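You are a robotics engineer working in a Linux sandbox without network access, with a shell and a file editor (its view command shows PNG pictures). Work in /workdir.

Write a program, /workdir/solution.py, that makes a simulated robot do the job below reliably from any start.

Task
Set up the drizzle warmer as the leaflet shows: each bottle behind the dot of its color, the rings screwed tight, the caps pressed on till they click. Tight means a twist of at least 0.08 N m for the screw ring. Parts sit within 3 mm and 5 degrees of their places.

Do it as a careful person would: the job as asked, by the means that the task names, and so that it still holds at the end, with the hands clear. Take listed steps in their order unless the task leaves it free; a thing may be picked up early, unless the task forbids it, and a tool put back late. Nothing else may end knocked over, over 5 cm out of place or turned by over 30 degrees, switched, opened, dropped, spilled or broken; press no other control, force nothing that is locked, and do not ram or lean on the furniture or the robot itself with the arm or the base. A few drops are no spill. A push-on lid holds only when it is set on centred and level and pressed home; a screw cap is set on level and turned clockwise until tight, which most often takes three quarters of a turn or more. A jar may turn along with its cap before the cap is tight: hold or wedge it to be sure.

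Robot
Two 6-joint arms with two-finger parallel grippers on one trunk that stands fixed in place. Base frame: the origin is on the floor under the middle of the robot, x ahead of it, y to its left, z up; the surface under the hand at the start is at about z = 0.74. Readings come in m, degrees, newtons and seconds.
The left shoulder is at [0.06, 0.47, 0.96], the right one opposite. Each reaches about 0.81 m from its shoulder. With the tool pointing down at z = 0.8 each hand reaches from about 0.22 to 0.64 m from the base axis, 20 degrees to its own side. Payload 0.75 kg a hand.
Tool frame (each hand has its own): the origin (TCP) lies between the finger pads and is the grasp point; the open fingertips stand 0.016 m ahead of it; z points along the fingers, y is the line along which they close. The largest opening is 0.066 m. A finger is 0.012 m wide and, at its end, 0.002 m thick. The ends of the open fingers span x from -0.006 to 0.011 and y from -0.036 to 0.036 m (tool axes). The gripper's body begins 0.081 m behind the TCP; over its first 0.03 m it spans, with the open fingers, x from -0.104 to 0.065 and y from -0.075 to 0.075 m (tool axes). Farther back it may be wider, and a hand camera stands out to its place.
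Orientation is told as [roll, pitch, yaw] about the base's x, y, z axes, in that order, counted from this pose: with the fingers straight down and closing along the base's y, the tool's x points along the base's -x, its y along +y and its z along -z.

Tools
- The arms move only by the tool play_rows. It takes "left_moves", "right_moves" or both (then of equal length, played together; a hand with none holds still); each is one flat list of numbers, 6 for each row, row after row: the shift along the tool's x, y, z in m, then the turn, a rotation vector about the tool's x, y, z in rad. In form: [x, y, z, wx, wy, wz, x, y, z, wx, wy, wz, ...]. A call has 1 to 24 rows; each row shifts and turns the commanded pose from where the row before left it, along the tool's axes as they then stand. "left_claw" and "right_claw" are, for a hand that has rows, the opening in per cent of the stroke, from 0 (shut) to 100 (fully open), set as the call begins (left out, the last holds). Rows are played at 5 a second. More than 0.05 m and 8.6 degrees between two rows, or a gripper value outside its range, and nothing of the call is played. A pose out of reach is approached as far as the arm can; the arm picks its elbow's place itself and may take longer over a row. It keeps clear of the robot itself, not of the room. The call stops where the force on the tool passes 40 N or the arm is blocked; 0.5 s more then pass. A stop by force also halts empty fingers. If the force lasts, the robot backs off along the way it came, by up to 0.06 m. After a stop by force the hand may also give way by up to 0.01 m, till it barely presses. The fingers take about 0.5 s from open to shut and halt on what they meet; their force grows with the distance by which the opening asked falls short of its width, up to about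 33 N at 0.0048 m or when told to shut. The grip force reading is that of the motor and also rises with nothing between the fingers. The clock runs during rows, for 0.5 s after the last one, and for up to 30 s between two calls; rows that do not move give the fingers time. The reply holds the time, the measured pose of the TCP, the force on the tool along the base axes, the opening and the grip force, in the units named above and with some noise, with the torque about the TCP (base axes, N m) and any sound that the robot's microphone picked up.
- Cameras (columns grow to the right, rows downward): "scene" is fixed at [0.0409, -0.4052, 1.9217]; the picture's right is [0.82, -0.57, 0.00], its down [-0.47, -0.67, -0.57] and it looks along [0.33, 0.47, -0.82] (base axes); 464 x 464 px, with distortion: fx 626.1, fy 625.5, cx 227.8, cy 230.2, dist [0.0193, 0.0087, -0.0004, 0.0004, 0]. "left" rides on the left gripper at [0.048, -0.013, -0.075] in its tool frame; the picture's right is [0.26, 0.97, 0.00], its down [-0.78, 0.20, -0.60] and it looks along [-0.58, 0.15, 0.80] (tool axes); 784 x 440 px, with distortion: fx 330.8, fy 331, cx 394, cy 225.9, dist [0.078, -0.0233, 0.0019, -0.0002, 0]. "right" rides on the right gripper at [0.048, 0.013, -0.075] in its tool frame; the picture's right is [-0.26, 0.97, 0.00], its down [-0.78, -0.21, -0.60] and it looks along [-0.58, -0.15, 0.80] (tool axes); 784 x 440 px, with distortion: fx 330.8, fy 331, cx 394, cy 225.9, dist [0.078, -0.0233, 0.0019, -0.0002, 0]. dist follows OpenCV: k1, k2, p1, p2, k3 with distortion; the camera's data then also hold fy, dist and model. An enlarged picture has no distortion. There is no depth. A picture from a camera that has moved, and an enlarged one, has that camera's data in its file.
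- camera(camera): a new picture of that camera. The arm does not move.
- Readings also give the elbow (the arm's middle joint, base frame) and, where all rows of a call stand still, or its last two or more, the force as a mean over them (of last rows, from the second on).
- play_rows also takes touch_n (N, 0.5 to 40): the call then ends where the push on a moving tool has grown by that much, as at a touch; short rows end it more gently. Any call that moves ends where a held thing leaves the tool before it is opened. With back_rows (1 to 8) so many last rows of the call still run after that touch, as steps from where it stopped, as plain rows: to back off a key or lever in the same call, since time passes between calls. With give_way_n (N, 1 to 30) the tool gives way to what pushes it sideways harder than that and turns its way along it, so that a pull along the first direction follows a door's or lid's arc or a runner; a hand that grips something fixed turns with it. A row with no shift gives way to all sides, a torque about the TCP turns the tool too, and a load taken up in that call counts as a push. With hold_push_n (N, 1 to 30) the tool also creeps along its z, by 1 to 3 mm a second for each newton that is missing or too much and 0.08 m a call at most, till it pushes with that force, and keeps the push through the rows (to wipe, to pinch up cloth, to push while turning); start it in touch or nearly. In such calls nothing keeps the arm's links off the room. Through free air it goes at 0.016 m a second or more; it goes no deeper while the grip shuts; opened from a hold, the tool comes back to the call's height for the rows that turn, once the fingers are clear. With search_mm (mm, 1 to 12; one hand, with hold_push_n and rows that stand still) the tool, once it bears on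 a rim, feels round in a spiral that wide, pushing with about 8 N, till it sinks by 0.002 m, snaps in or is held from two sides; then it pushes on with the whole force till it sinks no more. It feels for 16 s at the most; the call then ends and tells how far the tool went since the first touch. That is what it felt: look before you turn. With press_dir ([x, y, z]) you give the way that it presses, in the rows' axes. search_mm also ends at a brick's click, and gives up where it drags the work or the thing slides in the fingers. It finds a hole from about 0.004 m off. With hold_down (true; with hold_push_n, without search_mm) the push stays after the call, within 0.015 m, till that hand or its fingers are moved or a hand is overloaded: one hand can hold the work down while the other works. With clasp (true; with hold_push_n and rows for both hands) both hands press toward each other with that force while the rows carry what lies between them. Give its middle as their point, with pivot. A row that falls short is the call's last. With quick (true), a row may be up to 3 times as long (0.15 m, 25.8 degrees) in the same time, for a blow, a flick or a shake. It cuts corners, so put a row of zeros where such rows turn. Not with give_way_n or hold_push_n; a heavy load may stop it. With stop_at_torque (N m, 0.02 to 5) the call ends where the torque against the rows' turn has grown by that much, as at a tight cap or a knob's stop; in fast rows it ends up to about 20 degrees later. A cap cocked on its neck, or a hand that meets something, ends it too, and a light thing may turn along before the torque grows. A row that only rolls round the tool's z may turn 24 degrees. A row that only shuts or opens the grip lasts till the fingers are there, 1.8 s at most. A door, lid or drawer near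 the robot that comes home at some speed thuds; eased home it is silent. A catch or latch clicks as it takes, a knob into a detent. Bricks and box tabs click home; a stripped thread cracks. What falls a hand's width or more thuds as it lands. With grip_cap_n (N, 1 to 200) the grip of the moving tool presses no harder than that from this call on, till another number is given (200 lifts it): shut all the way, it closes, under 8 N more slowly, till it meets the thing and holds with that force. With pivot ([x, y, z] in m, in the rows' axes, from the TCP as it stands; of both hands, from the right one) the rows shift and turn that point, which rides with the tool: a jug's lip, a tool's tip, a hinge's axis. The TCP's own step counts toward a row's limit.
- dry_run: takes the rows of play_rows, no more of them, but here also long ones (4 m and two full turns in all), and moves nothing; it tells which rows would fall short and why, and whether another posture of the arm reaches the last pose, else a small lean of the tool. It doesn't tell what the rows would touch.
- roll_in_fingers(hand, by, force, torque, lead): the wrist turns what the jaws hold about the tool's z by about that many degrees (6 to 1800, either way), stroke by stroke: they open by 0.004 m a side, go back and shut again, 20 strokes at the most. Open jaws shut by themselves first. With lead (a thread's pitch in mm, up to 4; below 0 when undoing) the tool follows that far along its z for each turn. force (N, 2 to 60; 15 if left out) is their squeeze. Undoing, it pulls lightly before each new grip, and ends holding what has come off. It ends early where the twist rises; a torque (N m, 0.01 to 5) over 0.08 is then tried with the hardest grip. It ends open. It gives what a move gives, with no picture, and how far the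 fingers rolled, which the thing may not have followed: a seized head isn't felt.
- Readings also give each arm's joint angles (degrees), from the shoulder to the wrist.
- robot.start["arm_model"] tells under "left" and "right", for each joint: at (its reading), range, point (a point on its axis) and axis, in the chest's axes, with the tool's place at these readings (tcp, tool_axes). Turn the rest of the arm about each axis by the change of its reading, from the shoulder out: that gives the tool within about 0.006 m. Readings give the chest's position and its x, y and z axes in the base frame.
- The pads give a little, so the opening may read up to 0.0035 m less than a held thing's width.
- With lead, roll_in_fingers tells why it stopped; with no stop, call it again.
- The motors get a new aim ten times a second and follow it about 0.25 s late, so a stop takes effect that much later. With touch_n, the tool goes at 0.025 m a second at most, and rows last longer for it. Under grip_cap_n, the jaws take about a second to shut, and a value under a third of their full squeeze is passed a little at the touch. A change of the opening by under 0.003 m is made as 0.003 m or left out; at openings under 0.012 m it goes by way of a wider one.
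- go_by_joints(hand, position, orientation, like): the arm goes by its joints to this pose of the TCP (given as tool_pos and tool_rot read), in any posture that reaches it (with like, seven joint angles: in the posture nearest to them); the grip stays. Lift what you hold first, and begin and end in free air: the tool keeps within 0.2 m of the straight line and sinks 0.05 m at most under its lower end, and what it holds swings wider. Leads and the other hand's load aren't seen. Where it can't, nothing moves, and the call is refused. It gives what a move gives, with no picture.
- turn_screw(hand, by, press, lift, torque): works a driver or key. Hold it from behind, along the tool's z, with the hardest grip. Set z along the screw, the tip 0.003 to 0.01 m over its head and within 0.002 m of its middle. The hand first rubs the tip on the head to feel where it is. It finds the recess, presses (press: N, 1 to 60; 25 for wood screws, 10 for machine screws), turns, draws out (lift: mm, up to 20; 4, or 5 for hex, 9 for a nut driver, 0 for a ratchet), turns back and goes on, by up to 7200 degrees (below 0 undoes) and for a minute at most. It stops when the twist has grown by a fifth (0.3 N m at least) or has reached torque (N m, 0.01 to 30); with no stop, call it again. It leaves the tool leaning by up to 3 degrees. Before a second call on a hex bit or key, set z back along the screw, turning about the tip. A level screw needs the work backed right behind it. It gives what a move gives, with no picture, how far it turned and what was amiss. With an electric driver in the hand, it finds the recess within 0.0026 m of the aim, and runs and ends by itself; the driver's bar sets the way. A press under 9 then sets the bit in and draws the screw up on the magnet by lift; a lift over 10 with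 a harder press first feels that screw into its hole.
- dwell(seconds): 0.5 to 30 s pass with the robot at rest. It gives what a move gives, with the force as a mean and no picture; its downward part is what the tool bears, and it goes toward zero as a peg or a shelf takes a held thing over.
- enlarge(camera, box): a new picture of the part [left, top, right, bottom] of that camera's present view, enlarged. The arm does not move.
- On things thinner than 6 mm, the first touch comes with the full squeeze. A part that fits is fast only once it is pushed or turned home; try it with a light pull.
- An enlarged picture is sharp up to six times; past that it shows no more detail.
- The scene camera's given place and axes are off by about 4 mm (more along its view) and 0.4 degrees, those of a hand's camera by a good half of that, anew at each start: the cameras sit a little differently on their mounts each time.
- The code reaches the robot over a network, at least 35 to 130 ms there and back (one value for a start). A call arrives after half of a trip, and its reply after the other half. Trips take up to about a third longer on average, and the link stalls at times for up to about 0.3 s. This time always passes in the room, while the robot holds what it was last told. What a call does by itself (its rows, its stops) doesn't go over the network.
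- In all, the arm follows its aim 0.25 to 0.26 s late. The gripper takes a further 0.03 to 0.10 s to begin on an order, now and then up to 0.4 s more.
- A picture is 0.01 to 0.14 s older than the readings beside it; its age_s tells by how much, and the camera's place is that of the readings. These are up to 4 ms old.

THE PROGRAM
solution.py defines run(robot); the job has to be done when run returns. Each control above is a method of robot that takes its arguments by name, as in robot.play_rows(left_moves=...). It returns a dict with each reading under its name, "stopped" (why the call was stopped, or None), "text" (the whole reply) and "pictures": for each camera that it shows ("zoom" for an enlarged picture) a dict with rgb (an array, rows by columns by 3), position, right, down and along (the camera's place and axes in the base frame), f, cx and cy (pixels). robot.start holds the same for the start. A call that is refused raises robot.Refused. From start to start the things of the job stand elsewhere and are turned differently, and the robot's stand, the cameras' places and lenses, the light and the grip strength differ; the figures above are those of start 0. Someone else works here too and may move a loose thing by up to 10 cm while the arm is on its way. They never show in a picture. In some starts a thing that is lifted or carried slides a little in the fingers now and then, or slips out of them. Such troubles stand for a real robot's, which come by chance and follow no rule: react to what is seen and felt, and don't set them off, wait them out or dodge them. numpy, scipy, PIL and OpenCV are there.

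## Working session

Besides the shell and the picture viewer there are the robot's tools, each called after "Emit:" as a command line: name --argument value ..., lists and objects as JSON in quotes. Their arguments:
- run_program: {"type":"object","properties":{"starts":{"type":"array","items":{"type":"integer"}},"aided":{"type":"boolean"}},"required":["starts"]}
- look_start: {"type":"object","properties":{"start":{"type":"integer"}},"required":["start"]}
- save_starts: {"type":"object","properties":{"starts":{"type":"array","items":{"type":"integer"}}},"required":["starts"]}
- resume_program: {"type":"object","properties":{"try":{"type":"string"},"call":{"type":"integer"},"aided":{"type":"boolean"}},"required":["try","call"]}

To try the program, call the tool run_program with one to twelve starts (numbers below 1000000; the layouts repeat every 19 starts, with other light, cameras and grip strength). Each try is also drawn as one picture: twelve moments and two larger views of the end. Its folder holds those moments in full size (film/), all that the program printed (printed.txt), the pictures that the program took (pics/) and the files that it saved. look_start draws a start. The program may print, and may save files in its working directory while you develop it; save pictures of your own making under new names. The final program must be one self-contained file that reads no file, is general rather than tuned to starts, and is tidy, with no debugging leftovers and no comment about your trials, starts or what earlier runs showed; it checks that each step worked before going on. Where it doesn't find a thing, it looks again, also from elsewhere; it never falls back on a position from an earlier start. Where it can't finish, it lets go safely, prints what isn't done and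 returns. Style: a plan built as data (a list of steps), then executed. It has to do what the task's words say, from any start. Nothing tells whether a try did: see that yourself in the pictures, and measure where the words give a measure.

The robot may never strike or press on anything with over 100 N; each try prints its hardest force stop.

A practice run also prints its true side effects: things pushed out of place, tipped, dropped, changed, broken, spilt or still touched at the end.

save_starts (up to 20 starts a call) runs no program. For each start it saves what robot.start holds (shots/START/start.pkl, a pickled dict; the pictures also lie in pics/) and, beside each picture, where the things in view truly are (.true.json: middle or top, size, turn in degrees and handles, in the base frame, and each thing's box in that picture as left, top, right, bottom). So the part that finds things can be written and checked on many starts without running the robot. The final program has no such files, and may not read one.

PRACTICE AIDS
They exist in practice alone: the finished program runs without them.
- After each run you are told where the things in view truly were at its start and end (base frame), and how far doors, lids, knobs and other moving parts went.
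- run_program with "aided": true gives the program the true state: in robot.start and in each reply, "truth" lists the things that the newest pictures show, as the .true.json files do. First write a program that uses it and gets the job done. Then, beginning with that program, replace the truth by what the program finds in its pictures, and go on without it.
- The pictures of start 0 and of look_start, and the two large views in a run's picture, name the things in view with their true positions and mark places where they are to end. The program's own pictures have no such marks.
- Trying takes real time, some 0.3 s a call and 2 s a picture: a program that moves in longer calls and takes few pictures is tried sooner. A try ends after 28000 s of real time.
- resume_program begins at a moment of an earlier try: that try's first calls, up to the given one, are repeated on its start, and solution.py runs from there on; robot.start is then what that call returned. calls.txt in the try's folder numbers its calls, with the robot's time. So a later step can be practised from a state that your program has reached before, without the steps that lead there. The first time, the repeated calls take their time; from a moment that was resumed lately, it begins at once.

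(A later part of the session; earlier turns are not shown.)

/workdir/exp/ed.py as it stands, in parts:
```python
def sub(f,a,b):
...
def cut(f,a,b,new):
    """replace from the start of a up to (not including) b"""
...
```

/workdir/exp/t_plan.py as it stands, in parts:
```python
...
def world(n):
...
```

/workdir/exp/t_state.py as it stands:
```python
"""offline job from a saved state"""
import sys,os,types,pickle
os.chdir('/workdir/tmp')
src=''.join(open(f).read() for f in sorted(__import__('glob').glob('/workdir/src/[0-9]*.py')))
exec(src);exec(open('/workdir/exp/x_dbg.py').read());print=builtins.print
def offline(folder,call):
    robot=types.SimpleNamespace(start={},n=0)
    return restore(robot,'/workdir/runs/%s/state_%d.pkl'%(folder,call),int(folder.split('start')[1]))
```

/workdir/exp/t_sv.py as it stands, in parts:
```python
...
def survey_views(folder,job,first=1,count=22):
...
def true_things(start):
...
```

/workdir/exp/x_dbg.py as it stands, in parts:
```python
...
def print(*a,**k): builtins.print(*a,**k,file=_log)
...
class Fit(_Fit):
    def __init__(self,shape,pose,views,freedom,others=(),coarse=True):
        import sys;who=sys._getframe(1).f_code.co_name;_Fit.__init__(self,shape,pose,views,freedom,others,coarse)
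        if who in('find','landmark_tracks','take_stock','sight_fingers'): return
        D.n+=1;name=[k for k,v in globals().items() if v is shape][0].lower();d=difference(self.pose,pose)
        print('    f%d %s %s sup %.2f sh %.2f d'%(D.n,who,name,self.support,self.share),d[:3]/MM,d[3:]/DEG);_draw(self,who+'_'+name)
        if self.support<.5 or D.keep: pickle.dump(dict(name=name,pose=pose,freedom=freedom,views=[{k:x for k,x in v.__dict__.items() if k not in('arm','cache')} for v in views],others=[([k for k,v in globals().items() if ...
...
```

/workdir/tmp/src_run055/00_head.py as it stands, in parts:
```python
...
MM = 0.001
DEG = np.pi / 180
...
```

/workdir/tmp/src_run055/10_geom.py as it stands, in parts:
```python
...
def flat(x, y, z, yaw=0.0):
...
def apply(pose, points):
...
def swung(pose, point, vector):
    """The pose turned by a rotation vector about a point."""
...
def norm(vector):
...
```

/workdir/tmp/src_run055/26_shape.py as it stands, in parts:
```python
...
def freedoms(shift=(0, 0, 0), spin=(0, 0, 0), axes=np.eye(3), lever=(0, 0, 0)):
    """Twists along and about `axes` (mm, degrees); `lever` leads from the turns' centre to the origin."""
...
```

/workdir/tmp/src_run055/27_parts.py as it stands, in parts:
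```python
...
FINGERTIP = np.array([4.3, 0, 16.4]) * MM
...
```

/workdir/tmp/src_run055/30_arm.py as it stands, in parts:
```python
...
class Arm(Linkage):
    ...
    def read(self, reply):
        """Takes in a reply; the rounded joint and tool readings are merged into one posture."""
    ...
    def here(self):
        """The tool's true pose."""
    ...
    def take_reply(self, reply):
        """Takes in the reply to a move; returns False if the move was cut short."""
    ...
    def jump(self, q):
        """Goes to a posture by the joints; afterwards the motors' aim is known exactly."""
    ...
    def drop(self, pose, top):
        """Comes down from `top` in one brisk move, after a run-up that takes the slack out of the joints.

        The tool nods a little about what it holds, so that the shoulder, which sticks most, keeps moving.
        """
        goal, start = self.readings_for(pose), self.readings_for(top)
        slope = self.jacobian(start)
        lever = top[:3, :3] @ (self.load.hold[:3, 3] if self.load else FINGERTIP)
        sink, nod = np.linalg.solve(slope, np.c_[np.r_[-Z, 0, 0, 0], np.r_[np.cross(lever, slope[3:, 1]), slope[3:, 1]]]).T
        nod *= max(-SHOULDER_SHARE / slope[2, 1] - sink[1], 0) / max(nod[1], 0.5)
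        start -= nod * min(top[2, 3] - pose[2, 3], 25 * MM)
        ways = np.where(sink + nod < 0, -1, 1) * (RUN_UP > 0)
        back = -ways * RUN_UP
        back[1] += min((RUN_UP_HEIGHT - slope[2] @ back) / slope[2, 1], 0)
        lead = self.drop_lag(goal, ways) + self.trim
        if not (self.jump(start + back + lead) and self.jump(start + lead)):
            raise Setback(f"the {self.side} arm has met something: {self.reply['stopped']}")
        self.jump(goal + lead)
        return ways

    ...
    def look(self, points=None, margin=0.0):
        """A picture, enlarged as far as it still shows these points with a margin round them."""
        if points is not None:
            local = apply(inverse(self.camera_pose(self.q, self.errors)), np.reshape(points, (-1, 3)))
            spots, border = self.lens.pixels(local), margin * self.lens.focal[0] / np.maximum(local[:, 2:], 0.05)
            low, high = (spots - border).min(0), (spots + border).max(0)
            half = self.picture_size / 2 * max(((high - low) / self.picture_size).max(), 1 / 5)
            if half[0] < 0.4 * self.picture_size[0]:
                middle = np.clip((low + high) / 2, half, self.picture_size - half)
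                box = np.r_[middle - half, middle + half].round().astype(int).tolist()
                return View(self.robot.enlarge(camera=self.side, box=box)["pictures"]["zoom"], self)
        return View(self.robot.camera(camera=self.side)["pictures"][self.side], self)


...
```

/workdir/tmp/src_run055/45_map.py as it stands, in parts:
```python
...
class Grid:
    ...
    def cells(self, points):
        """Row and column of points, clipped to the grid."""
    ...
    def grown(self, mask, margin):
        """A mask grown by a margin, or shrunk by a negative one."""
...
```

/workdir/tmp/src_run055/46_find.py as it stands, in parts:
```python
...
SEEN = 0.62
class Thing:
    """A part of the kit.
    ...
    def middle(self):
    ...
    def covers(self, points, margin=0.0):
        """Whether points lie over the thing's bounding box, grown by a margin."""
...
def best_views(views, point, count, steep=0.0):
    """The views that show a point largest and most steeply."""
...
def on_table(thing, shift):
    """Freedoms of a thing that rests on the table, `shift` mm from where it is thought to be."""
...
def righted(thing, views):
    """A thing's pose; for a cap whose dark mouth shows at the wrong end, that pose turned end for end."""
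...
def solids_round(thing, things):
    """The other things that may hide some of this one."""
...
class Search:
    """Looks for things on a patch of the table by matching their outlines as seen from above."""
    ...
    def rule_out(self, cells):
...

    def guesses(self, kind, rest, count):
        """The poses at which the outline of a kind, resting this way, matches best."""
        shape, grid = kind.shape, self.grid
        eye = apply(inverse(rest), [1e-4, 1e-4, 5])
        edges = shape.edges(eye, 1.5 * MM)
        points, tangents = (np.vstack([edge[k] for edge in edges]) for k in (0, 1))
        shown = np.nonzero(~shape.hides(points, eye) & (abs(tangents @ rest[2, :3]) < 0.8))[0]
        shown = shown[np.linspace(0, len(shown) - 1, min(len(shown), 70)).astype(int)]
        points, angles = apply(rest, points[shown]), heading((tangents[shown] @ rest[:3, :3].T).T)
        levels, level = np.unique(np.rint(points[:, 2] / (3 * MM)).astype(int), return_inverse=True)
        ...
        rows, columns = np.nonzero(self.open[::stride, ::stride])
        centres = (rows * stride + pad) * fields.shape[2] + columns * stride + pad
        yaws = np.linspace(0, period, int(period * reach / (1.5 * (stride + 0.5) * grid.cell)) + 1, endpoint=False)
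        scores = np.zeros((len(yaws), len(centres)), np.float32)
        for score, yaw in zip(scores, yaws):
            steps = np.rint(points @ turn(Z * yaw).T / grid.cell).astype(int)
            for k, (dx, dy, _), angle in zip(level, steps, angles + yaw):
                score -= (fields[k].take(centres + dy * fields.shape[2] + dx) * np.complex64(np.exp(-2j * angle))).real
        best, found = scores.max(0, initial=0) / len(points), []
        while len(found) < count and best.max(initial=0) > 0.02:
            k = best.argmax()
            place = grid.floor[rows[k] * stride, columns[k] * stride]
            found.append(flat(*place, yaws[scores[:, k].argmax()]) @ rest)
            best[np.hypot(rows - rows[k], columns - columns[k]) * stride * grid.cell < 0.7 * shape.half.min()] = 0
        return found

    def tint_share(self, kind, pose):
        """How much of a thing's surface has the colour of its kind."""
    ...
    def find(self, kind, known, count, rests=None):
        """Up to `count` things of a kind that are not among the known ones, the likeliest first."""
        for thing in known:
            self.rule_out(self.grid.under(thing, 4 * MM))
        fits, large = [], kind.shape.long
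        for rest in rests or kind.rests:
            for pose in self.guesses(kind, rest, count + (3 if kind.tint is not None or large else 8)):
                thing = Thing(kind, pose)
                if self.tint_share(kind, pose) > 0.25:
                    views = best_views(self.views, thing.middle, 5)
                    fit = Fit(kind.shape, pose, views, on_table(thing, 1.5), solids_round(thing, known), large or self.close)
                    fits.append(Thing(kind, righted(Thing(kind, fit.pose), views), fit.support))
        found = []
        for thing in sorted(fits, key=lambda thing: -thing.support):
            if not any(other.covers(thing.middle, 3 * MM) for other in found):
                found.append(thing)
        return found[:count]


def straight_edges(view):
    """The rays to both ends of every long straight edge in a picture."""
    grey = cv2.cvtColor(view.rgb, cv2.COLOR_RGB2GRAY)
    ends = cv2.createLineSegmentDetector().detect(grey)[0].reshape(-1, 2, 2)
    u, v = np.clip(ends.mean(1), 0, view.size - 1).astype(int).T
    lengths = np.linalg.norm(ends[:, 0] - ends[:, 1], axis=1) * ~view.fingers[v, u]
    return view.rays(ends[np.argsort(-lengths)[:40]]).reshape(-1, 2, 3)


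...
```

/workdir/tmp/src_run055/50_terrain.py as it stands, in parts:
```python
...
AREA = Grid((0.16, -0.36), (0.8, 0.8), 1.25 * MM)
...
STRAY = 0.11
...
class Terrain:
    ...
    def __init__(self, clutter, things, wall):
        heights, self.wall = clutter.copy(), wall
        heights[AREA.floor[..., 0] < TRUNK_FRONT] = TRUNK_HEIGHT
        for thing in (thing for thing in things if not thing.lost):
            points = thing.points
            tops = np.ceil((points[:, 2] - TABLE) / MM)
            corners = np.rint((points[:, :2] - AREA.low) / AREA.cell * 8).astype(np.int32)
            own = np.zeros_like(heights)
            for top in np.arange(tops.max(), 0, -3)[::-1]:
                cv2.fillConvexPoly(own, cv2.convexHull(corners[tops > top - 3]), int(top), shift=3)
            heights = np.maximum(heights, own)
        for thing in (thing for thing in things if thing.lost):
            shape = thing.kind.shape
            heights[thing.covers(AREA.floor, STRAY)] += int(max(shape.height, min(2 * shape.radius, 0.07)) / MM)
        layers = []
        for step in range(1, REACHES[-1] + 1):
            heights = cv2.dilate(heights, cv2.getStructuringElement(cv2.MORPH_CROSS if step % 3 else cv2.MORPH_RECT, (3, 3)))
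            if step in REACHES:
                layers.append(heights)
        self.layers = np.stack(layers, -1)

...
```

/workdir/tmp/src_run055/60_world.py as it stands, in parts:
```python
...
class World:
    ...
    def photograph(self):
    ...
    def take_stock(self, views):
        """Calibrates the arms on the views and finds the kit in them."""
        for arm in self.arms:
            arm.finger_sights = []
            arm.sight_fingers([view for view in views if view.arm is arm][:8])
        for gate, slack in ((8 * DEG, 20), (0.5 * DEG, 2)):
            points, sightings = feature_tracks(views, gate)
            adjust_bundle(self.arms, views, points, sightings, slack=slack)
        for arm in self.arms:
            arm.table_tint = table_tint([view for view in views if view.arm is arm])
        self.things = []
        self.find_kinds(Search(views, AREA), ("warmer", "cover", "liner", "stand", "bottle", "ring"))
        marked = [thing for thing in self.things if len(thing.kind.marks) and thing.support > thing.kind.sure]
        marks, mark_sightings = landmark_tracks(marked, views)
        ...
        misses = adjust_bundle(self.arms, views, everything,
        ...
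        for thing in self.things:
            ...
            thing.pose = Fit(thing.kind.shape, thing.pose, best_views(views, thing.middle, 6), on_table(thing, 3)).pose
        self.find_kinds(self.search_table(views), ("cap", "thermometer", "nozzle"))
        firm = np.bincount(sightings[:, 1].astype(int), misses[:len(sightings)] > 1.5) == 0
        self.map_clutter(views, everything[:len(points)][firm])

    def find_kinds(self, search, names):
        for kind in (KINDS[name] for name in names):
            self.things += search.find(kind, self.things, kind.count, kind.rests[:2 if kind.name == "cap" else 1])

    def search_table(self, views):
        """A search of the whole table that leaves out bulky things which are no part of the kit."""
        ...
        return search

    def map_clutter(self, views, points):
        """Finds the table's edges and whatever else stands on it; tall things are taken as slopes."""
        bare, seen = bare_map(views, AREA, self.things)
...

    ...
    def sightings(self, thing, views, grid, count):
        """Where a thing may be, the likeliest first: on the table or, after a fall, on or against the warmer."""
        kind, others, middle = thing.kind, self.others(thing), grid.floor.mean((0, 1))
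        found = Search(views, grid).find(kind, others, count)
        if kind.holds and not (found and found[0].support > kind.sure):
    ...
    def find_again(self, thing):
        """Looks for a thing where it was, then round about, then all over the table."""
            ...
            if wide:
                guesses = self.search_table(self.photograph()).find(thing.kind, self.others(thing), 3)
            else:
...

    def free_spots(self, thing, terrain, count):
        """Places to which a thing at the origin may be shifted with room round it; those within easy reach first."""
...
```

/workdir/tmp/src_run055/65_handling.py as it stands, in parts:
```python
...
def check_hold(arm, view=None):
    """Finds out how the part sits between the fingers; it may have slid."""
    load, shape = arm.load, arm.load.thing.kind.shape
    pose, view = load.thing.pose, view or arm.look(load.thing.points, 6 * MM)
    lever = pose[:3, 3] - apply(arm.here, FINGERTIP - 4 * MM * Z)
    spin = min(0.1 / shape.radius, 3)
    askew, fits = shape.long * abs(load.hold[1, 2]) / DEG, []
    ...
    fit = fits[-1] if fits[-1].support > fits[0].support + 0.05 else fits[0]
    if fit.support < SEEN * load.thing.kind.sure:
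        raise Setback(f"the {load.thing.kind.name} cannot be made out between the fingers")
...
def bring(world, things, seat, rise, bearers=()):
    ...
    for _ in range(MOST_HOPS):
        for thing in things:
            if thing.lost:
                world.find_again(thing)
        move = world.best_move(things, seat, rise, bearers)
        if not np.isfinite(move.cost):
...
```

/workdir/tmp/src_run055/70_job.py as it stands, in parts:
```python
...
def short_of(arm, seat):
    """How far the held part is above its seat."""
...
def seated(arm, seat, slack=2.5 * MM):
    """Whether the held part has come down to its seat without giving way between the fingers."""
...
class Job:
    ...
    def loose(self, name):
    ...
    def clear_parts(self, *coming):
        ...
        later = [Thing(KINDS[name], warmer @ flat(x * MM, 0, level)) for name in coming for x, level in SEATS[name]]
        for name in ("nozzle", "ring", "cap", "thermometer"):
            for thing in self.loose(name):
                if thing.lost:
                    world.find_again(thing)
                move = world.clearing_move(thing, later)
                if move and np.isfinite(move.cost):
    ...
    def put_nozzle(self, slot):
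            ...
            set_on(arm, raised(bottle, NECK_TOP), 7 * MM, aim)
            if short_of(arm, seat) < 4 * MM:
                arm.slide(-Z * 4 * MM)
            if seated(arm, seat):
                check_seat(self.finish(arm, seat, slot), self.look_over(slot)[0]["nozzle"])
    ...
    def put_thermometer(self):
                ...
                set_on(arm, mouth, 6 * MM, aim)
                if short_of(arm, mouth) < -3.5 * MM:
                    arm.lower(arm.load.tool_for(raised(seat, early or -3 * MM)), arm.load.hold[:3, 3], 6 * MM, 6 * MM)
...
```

```bash
cd /workdir && cat exp/ed.py && cat > tmp/e1.py <<'E'
exec(open('exp/ed.py').read())
# A: steady pictures
sub('30','''        """A picture, enlarged as far as it still shows these points with a margin round them."""
''','''        """A picture, enlarged as far as it still shows these points with a margin round them.

        The arm is first given time to stop swinging.
        """
        self.take_reply(self.robot.dwell(seconds=0.5))
''')
sub('30','''        if not (self.jump(start + back + lead) and self.jump(start + lead)):
''','''        if not any(self.jump(start + back + lead) and self.jump(start + lead) for _ in range(2)):
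''')
# B: more guesses
sub('46','''    def guesses(self, kind, rest, count):
        """The poses at which the outline of a kind, resting this way, matches best."""''','''    def guesses(self, kind, rest):
        """Yields the poses at which the outline of a kind, resting this way, matches; the best come first."""''')
sub('46','''        best, found = scores.max(0, initial=0) / len(points), []
        while len(found) < count and best.max(initial=0) > 0.02:
            k = best.argmax()
            place = grid.floor[rows[k] * stride, columns[k] * stride]
            found.append(flat(*place, yaws[scores[:, k].argmax()]) @ rest)
            best[np.hypot(rows - rows[k], columns - columns[k]) * stride * grid.cell < 0.7 * shape.half.min()] = 0
        return found
''','''        best = scores.max(0, initial=0) / len(points)
        while best.max(initial=0) > 0.02:
            k = best.argmax()
            yield flat(*grid.floor[rows[k] * stride, columns[k] * stride], yaws[scores[:, k].argmax()]) @ rest
            best[np.hypot(rows - rows[k], columns - columns[k]) * stride * grid.cell < 0.7 * shape.half.min()] = 0
''')
cut('46','''        fits, large = [], kind.shape.long''','''

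def straight_edges''','''        fits, large = [], kind.shape.long
        guesses = [self.guesses(kind, rest) for rest in rests or kind.rests]
        for _ in range(1 if self.close else 5):
            for rest in guesses:
                for pose in itertools.islice(rest, count + (3 if kind.tint is not None or large else 8)):
                    thing = Thing(kind, pose)
                    if self.tint_share(kind, pose) > 0.25:
                        views = best_views(self.views, thing.middle, 5)
                        fit = Fit(kind.shape, pose, views, on_table(thing, 1.5), solids_round(thing, known), large or self.close)
                        fits.append(Thing(kind, righted(Thing(kind, fit.pose), views), fit.support))
            found = []
            for thing in sorted(fits, key=lambda thing: -thing.support):
                if not any(other.covers(thing.middle, 3 * MM) for other in found):
                    found.append(thing)
            if sum(thing.support > kind.sure for thing in found) >= count:
                break
        return found[:count]
''')
# C: lost things
sub('50','''        for thing in (thing for thing in things if thing.lost):
            shape = thing.kind.shape
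            heights[thing.covers(AREA.floor, STRAY)] += int(max(shape.height, min(2 * shape.radius, 0.07)) / MM)
        layers = []
''','''        strays = np.zeros_like(heights)
        for thing in (thing for thing in things if thing.lost):
            shape, near = thing.kind.shape, thing.covers(AREA.floor, STRAY)
            strays[near] = np.maximum(strays[near], int(max(shape.height, min(2 * shape.radius, 0.07)) / MM))
        heights, layers = heights + strays, []
''')
sub('65','''        for thing in things:
            if thing.lost:
                world.find_again(thing)
        move = world.best_move''','''        world.find_lost()
        move = world.best_move''')
sub('70','''        for name in ("nozzle", "ring", "cap", "thermometer"):
            for thing in self.loose(name):
                if thing.lost:
                    world.find_again(thing)
''','''        world.find_lost()
        for name in ("nozzle", "ring", "cap", "thermometer"):
            for thing in self.loose(name):
''')
sub('60','''    def free_spots(''','''    def find_lost(self):
        for thing in self.things:
            if thing.lost:
                self.find_again(thing)

    def free_spots(''')
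# D: clutter is ruled out
cut('60','''        self.find_kinds(self.search_table(views), ("cap"''','''
    def find_kinds''','''        firm = np.bincount(sightings[:, 1].astype(int), misses[:len(sightings)] > 1.5) == 0
        self.map_clutter(views, everything[:len(points)][firm])
        self.find_kinds(self.search(views, AREA), ("cap", "thermometer", "nozzle"))
''')
cut('60','''    def search_table(''','''
    def map_clutter''','''    def search(self, views, grid):
        """A search that leaves out the bulky things which are no part of the kit."""
        search = Search(views, grid)
        search.rule_out(grid.grown(self.clutter[AREA.cells(grid.floor)] > 0, 2 * MM))
        return search
''')
sub('60','found = Search(views, grid).find(kind, others, count)','found = self.search(views, grid).find(kind, others, count)')
sub('60','self.search_table(self.photograph()).find','self.search(self.photograph(), AREA).find')
# roll
cut('65','''    """Finds out how the part sits between''','''    if fit.support < SEEN * load''','''    """Finds out how the part sits between the fingers; it may have slid, or rolled into line with them."""
    load, shape, axes = arm.load, arm.load.thing.kind.shape, arm.here[:3, :3]
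    view, pivot = view or arm.look(load.thing.points, 6 * MM), apply(arm.here, FINGERTIP - 4 * MM * Z)
    spin, askew, fits = min(0.1 / shape.radius, 3), shape.long * load.hold[1, 2], []
    poses = [swung(load.thing.pose, pivot, -axes[:, 0] * roll) for roll in np.linspace(0, askew, 1 + int(abs(askew) / (2 * DEG)))]
    for slide in (1, 4):
        spins = 0.3 * spin + (len(poses) > 1), slide * spin, 0.3 * spin
        fits.append(max((Fit(shape, pose, [view], freedoms((slide, 0.3, slide), spins, axes, pose[:3, 3] - pivot))
                         for pose in poses), key=lambda fit: fit.support))
        if fits[0].support > load.thing.kind.sure:
            break
    fit = fits[-1] if fits[-1].support > fits[0].support + 0.05 else fits[0]
''')
sub('65','''    load, shape, axes = arm.load, arm.load.thing.kind.shape, arm.here[:3, :3]
    view, pivot = view or arm.look(load.thing.points, 6 * MM), apply(arm.here, FINGERTIP - 4 * MM * Z)
''','''    load, shape = arm.load, arm.load.thing.kind.shape
    view = view or arm.look(load.thing.points, 6 * MM)
    axes, pivot = arm.here[:3, :3], apply(arm.here, FINGERTIP - 4 * MM * Z)
''')
# E
sub('70','''            if short_of(arm, seat) < 4 * MM:
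                arm.slide(-Z * 4 * MM)
            if seated(arm, seat):''','''            if short_of(arm, seat) < 4.5 * MM:
                arm.slide(-Z * 4 * MM)
            if seated(arm, seat, 4 * MM):''')
sub('70','if short_of(arm, mouth) < -3.5 * MM:','if short_of(arm, mouth) < -2.2 * MM:')
E
python tmp/e1.py && ./build.sh && sed -n '/^def check_hold/,/^def let_go/p' src/65_handling.py
sed -i "s/who=sys._getframe(1).f_code.co_name;/who=sys._getframe(1).f_code.co_name;who=sys._getframe(1).f_code.co_qualname.split('.')[0] if who[0]=='<' and 'check_hold' in sys._getframe(1).f_code.co_qualname else who;/" exp/x_dbg.py; grep -n "who=" exp/x_dbg.py | cut -c1-200
```

```text
def sub(f,a,b):
    import glob
    f=glob.glob('/workdir/src/%s*'%f)[0] if '/' not in f else '/workdir/'+f
    s=open(f).read();assert s.count(a)==1,(f,s.count(a),a);open(f,'w').write(s.replace(a,b))
def cut(f,a,b,new):
    """replace from the start of a up to (not including) b"""
    import glob
    f=glob.glob('/workdir/src/%s*'%f)[0] if '/' not in f else '/workdir/'+f
    s=open(f).read();assert s.count(a)==1,(f,s.count(a),a);i=s.index(a);j=s.index(b,i+1) if b else len(s);open(f,'w').write(s[:i]+new+s[j:])
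def check_hold(arm, view=None):
    """Finds out how the part sits between the fingers; it may have slid, or rolled into line with them."""
    load, shape = arm.load, arm.load.thing.kind.shape
    view = view or arm.look(load.thing.points, 6 * MM)
    axes, pivot = arm.here[:3, :3], apply(arm.here, FINGERTIP - 4 * MM * Z)
    spin, askew, fits = min(0.1 / shape.radius, 3), shape.long * load.hold[1, 2], []
    poses = [swung(load.thing.pose, pivot, -axes[:, 0] * roll) for roll in np.linspace(0, askew, 1 + int(abs(askew) / (2 * DEG)))]
    for slide in (1, 4):
        spins = 0.3 * spin + (len(poses) > 1), slide * spin, 0.3 * spin
        fits.append(max((Fit(shape, pose, [view], freedoms((slide, 0.3, slide), spins, axes, pose[:3, 3] - pivot))
                         for pose in poses), key=lambda fit: fit.support))
        if fits[0].support > load.thing.kind.sure:
            break
    fit = fits[-1] if fits[-1].support > fits[0].support + 0.05 else fits[0]
    if fit.support < SEEN * load.thing.kind.sure:
        raise Setback(f"the {load.thing.kind.name} cannot be made out between the fingers")
    load.hold, load.thing.pose = inverse(arm.here) @ fit.pose, fit.pose


def let_go(arm):
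20:        import sys;who=sys._getframe(1).f_code.co_name;who=sys._getframe(1).f_code.co_qualname.split('.')[0] if who[0]=='<' and 'check_hold' in sys._getframe(1).f_code.co_qualname else who;_Fit.__i
```

```bash
cd /workdir && cat > exp/t_small.py <<'E'
exec(open('/workdir/exp/t_sv.py').read())
import time
Fit=_Fit
for folder in sys.argv[1:]:
    start=int(folder.split('start')[1])
    calls=sorted(int(f.split('_')[-1][:-4]) for f in glob.glob('/workdir/runs/%s/state_*.pkl'%folder))
    job=offline(folder,calls[1]);w=job.world
    views=survey_views(folder,job)
    old=[t for t in w.things if t.kind.name in('cap','thermometer','nozzle')]
    w.things=[t for t in w.things if t not in old];n=len(w.things);t0=time.process_time()
    w.map_clutter(views,np.zeros((0,3)))
    w.find_kinds(w.search(views,AREA),('cap','thermometer','nozzle'))
    T=np.array([t['centre'][:2] for t in true_things(start)]+[t.middle[:2] for t in old if t.kind.name=='cap'])
    print(folder,'%.0fs'%(time.process_time()-t0),' '.join('%s%d%s'%(t.kind.name[:3],t.support*100,'' if np.linalg.norm(T-t.middle[:2],axis=1).min()<.015 else '(FALSE %d %d)'%tuple(t.middle[:2]/MM)) for t in w.things[n:]),flush=True)
E
(python exp/t_small.py 055_start{20,21,22,23,25,28} > tmp/o1.txt 2>&1 & python exp/t_small.py 055_start{29,31,32,34,35,36} > tmp/o2.txt 2>&1; wait); cat tmp/o1.txt tmp/o2.txt
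```

```text
055_start20 17s cap72 cap69 cap67 the76 noz63 noz54 noz51 noz44
055_start21 17s cap74 cap72 cap57 cap48(FALSE 282 -308) the73 noz62 noz53 noz42 noz42
055_start22 18s cap77 cap68 cap68 the63 noz81 noz69 noz51 noz47
055_start23 16s cap69 cap63 the77 noz63 noz61 noz58 noz46
055_start25 16s cap67 cap65 the72 noz73 noz72 noz60 noz56
055_start28 19s cap72 cap68 the40(FALSE 227 -214) noz72 noz69 noz66 noz34(FALSE 179 593)
055_start29 17s cap79 cap78 cap77 cap67 the67 noz73 noz71 noz54 noz52
055_start31 17s cap76 cap72 cap53 the77 noz66 noz65 noz55 noz43(FALSE 188 -45)
055_start32 14s cap75 cap73 cap62 cap61 the77 noz71 noz70 noz70 noz67
055_start34 17s cap63 cap52 cap42(FALSE 179 -154) the71 noz65 noz65 noz55 noz49
055_start35 19s cap63 cap54 cap49 the50 noz58 noz58 noz58 noz51
055_start36 17s cap72 cap70 cap38(FALSE 192 320) the79 noz68 noz66 noz53 noz50
```

```bash
cd /workdir && cat > exp/t_small.py <<'E'
exec(open('/workdir/exp/t_sv.py').read())
import time
Fit=_Fit
for folder in sys.argv[1:]:
    start=int(folder.split('start')[1])
    calls=sorted(int(f.split('_')[-1][:-4]) for f in glob.glob('/workdir/runs/%s/state_*.pkl'%folder))
    old=[t for t in offline(folder,calls[-1 if start==36 else 4]).world.things if t.kind.name=='cap']
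    job=offline(folder,0);w=job.world
    views=survey_views(folder,job);t0=time.process_time()
    D.lock=True
    w.take_stock(views)
    T=np.array([t['centre'][:2] for t in true_things(start)]+[t.middle[:2] for t in old])
    print(folder,'%.0fs'%(time.process_time()-t0),' '.join('%s%d%s'%(t.kind.name[:3],t.support*100,'' if t.kind.name not in('cap','nozzle','thermometer','liner') or np.linalg.norm(T-t.middle[:2],axis=1).min()<.012 else '(FALSE %d %d)'%tuple(t.middle[:2]/MM)) for t in w.things),flush=True)
E
(python exp/t_small.py 055_start{20,21,22,23,25,28} > tmp/o1.txt 2>&1 & python exp/t_small.py 055_start{29,31,32,34,35,36} > tmp/o2.txt 2>&1; wait); grep -hv stock tmp/o1.txt tmp/o2.txt; for s in 20 21 22 23 25 28 29 31 32 34 35 36; do grep -m1 stock runs/055_start$s/log.txt; done
```

```text
055_start20 62s war54 cov76 lin54 sta60 bot66 bot66 bot54 bot51 rin65 rin61 rin59 rin51 cap78 cap76 the74 noz72 noz71 noz50 noz48
055_start21 60s war91 cov77 lin90 sta94 bot78 bot67 bot67 bot66 rin84 rin82 rin82 rin75 cap78 cap77 cap76 the78 noz73 noz70 noz67 noz43
055_start22 57s war74 cov71 lin72 sta63 bot68 bot65 bot62 bot59 rin74 rin73 rin73 rin69 cap81 cap79 cap78 the75 noz85 noz76 noz73 noz73
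055_start23 63s war88 cov71 lin69 sta81 bot71 bot69 bot67 bot65 rin85 rin81 rin81 rin79 cap80 the78 noz76 noz74 noz74 noz73
055_start25 59s war90 cov77 lin92 sta87 bot72 bot71 bot67 bot56 rin87 rin80 rin78 rin76 cap79 cap76 the74 noz87 noz82 noz75 noz69
055_start28 66s war86 cov73 lin61 sta89 bot73 bot72 bot65 bot60 rin81 rin80 rin77 rin76 cap78 cap77 cap77 the45(FALSE 227 -212) noz85 noz84 noz79 noz36(FALSE 177 595)
055_start29 57s war85 cov80 lin93 sta89 bot70 bot68 bot66 bot66 rin83 rin83 rin81 rin75 cap81 cap79 cap79 cap79 the72 noz82 noz78 noz77 noz75
055_start31 60s war92 cov86 lin94 sta96 bot81 bot78 bot75 bot66 rin84 rin79 rin74 rin73 cap79 cap77 the79 noz75 noz72 noz67 noz64
055_start32 60s war88 cov82 lin88 sta93 bot76 bot75 bot74 bot68 rin90 rin84 rin83 rin83 cap82 cap81 cap80 cap80 the80 noz80 noz79 noz77 noz49
055_start34 61s war86 cov76 lin83 sta94 bot74 bot72 bot66 bot65 rin83 rin82 rin81 rin76 cap82 cap81 cap78 cap43(FALSE 181 -157) the81 noz79 noz78 noz74 noz73
055_start35 61s war62 cov68 lin55(FALSE 368 243) sta60 bot63 bot60 bot52 bot48 rin61 rin60 rin56 rin45 cap77 cap75 cap47 the59 noz83 noz76 noz68 noz67
055_start36 59s war85 cov74 lin89 sta86 bot74 bot72 bot72 bot65 rin78 rin78 rin75 rin66 cap78 cap77 cap38(FALSE 193 320) the81 noz78 noz78 noz76 noz74
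  stock war56 cov74 lin54 sta58 bot66 bot65 bot53 bot51 rin69 rin69 rin60 rin54 cap78 cap78 cap76 cap56 the68 noz71 noz70 noz46 noz43 wall 0.653
  stock war90 cov78 lin90 sta93 bot78 bot76 bot68 bot65 rin85 rin85 rin83 rin78 cap78 cap77 cap76 cap72 the79 noz73 noz71 noz65 noz43 wall 0.655
  stock war84 cov77 lin87 sta69 bot71 bot65 bot64 bot63 rin83 rin82 rin78 rin73 cap80 cap79 cap78 cap47 the75 noz86 noz78 noz73 noz73 wall 0.655
  stock war87 cov72 lin67 sta78 bot69 bot65 bot64 bot62 rin85 rin82 rin80 rin80 cap80 cap79 cap78 cap56 the78 noz75 noz75 noz75 noz73 wall 0.700
  stock war86 cov72 lin93 sta86 bot71 bot71 bot63 bot63 rin79 rin78 rin78 rin70 cap79 cap78 cap77 cap76 the74 noz87 noz84 noz77 noz69 wall 0.700
  stock war90 cov81 lin82 sta94 bot76 bot74 bot65 bot64 rin85 rin82 rin81 rin78 cap79 cap77 cap77 cap73 the34 noz88 noz84 noz84 noz79 wall 0.655
  stock war86 cov85 lin95 sta95 bot79 bot78 bot72 bot66 rin82 rin82 rin81 rin75 cap80 cap79 cap78 cap78 the70 noz82 noz78 noz78 noz75 wall 0.655
  stock war94 cov88 lin95 sta96 bot83 bot79 bot77 bot71 rin84 rin80 rin73 rin71 cap80 cap79 cap76 cap76 the79 noz77 noz73 noz69 noz64 wall 0.655
  stock war82 cov81 lin85 sta91 bot78 bot77 bot69 bot68 rin79 rin77 rin71 rin69 cap80 cap80 cap80 cap79 the78 noz80 noz80 noz78 noz41 wall 0.650
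  stock war82 cov79 lin81 sta81 bot71 bot68 bot64 bot61 rin85 rin83 rin81 rin80 cap82 cap80 cap77 cap52 the80 noz81 noz78 noz74 noz72 wall 0.646
  stock war71 cov71 lin59 sta63 bot66 bot66 bot57 bot51 rin68 rin65 rin64 rin59 cap80 cap76 cap71 cap45 the68 noz84 noz76 noz74 noz45 wall 0.754
  stock war77 cov69 lin84 sta74 bot68 bot68 bot62 bot47 rin78 rin78 rin77 rin67 cap78 cap76 cap70 cap48 the81 noz78 noz77 noz77 noz75 wall 0.660
```

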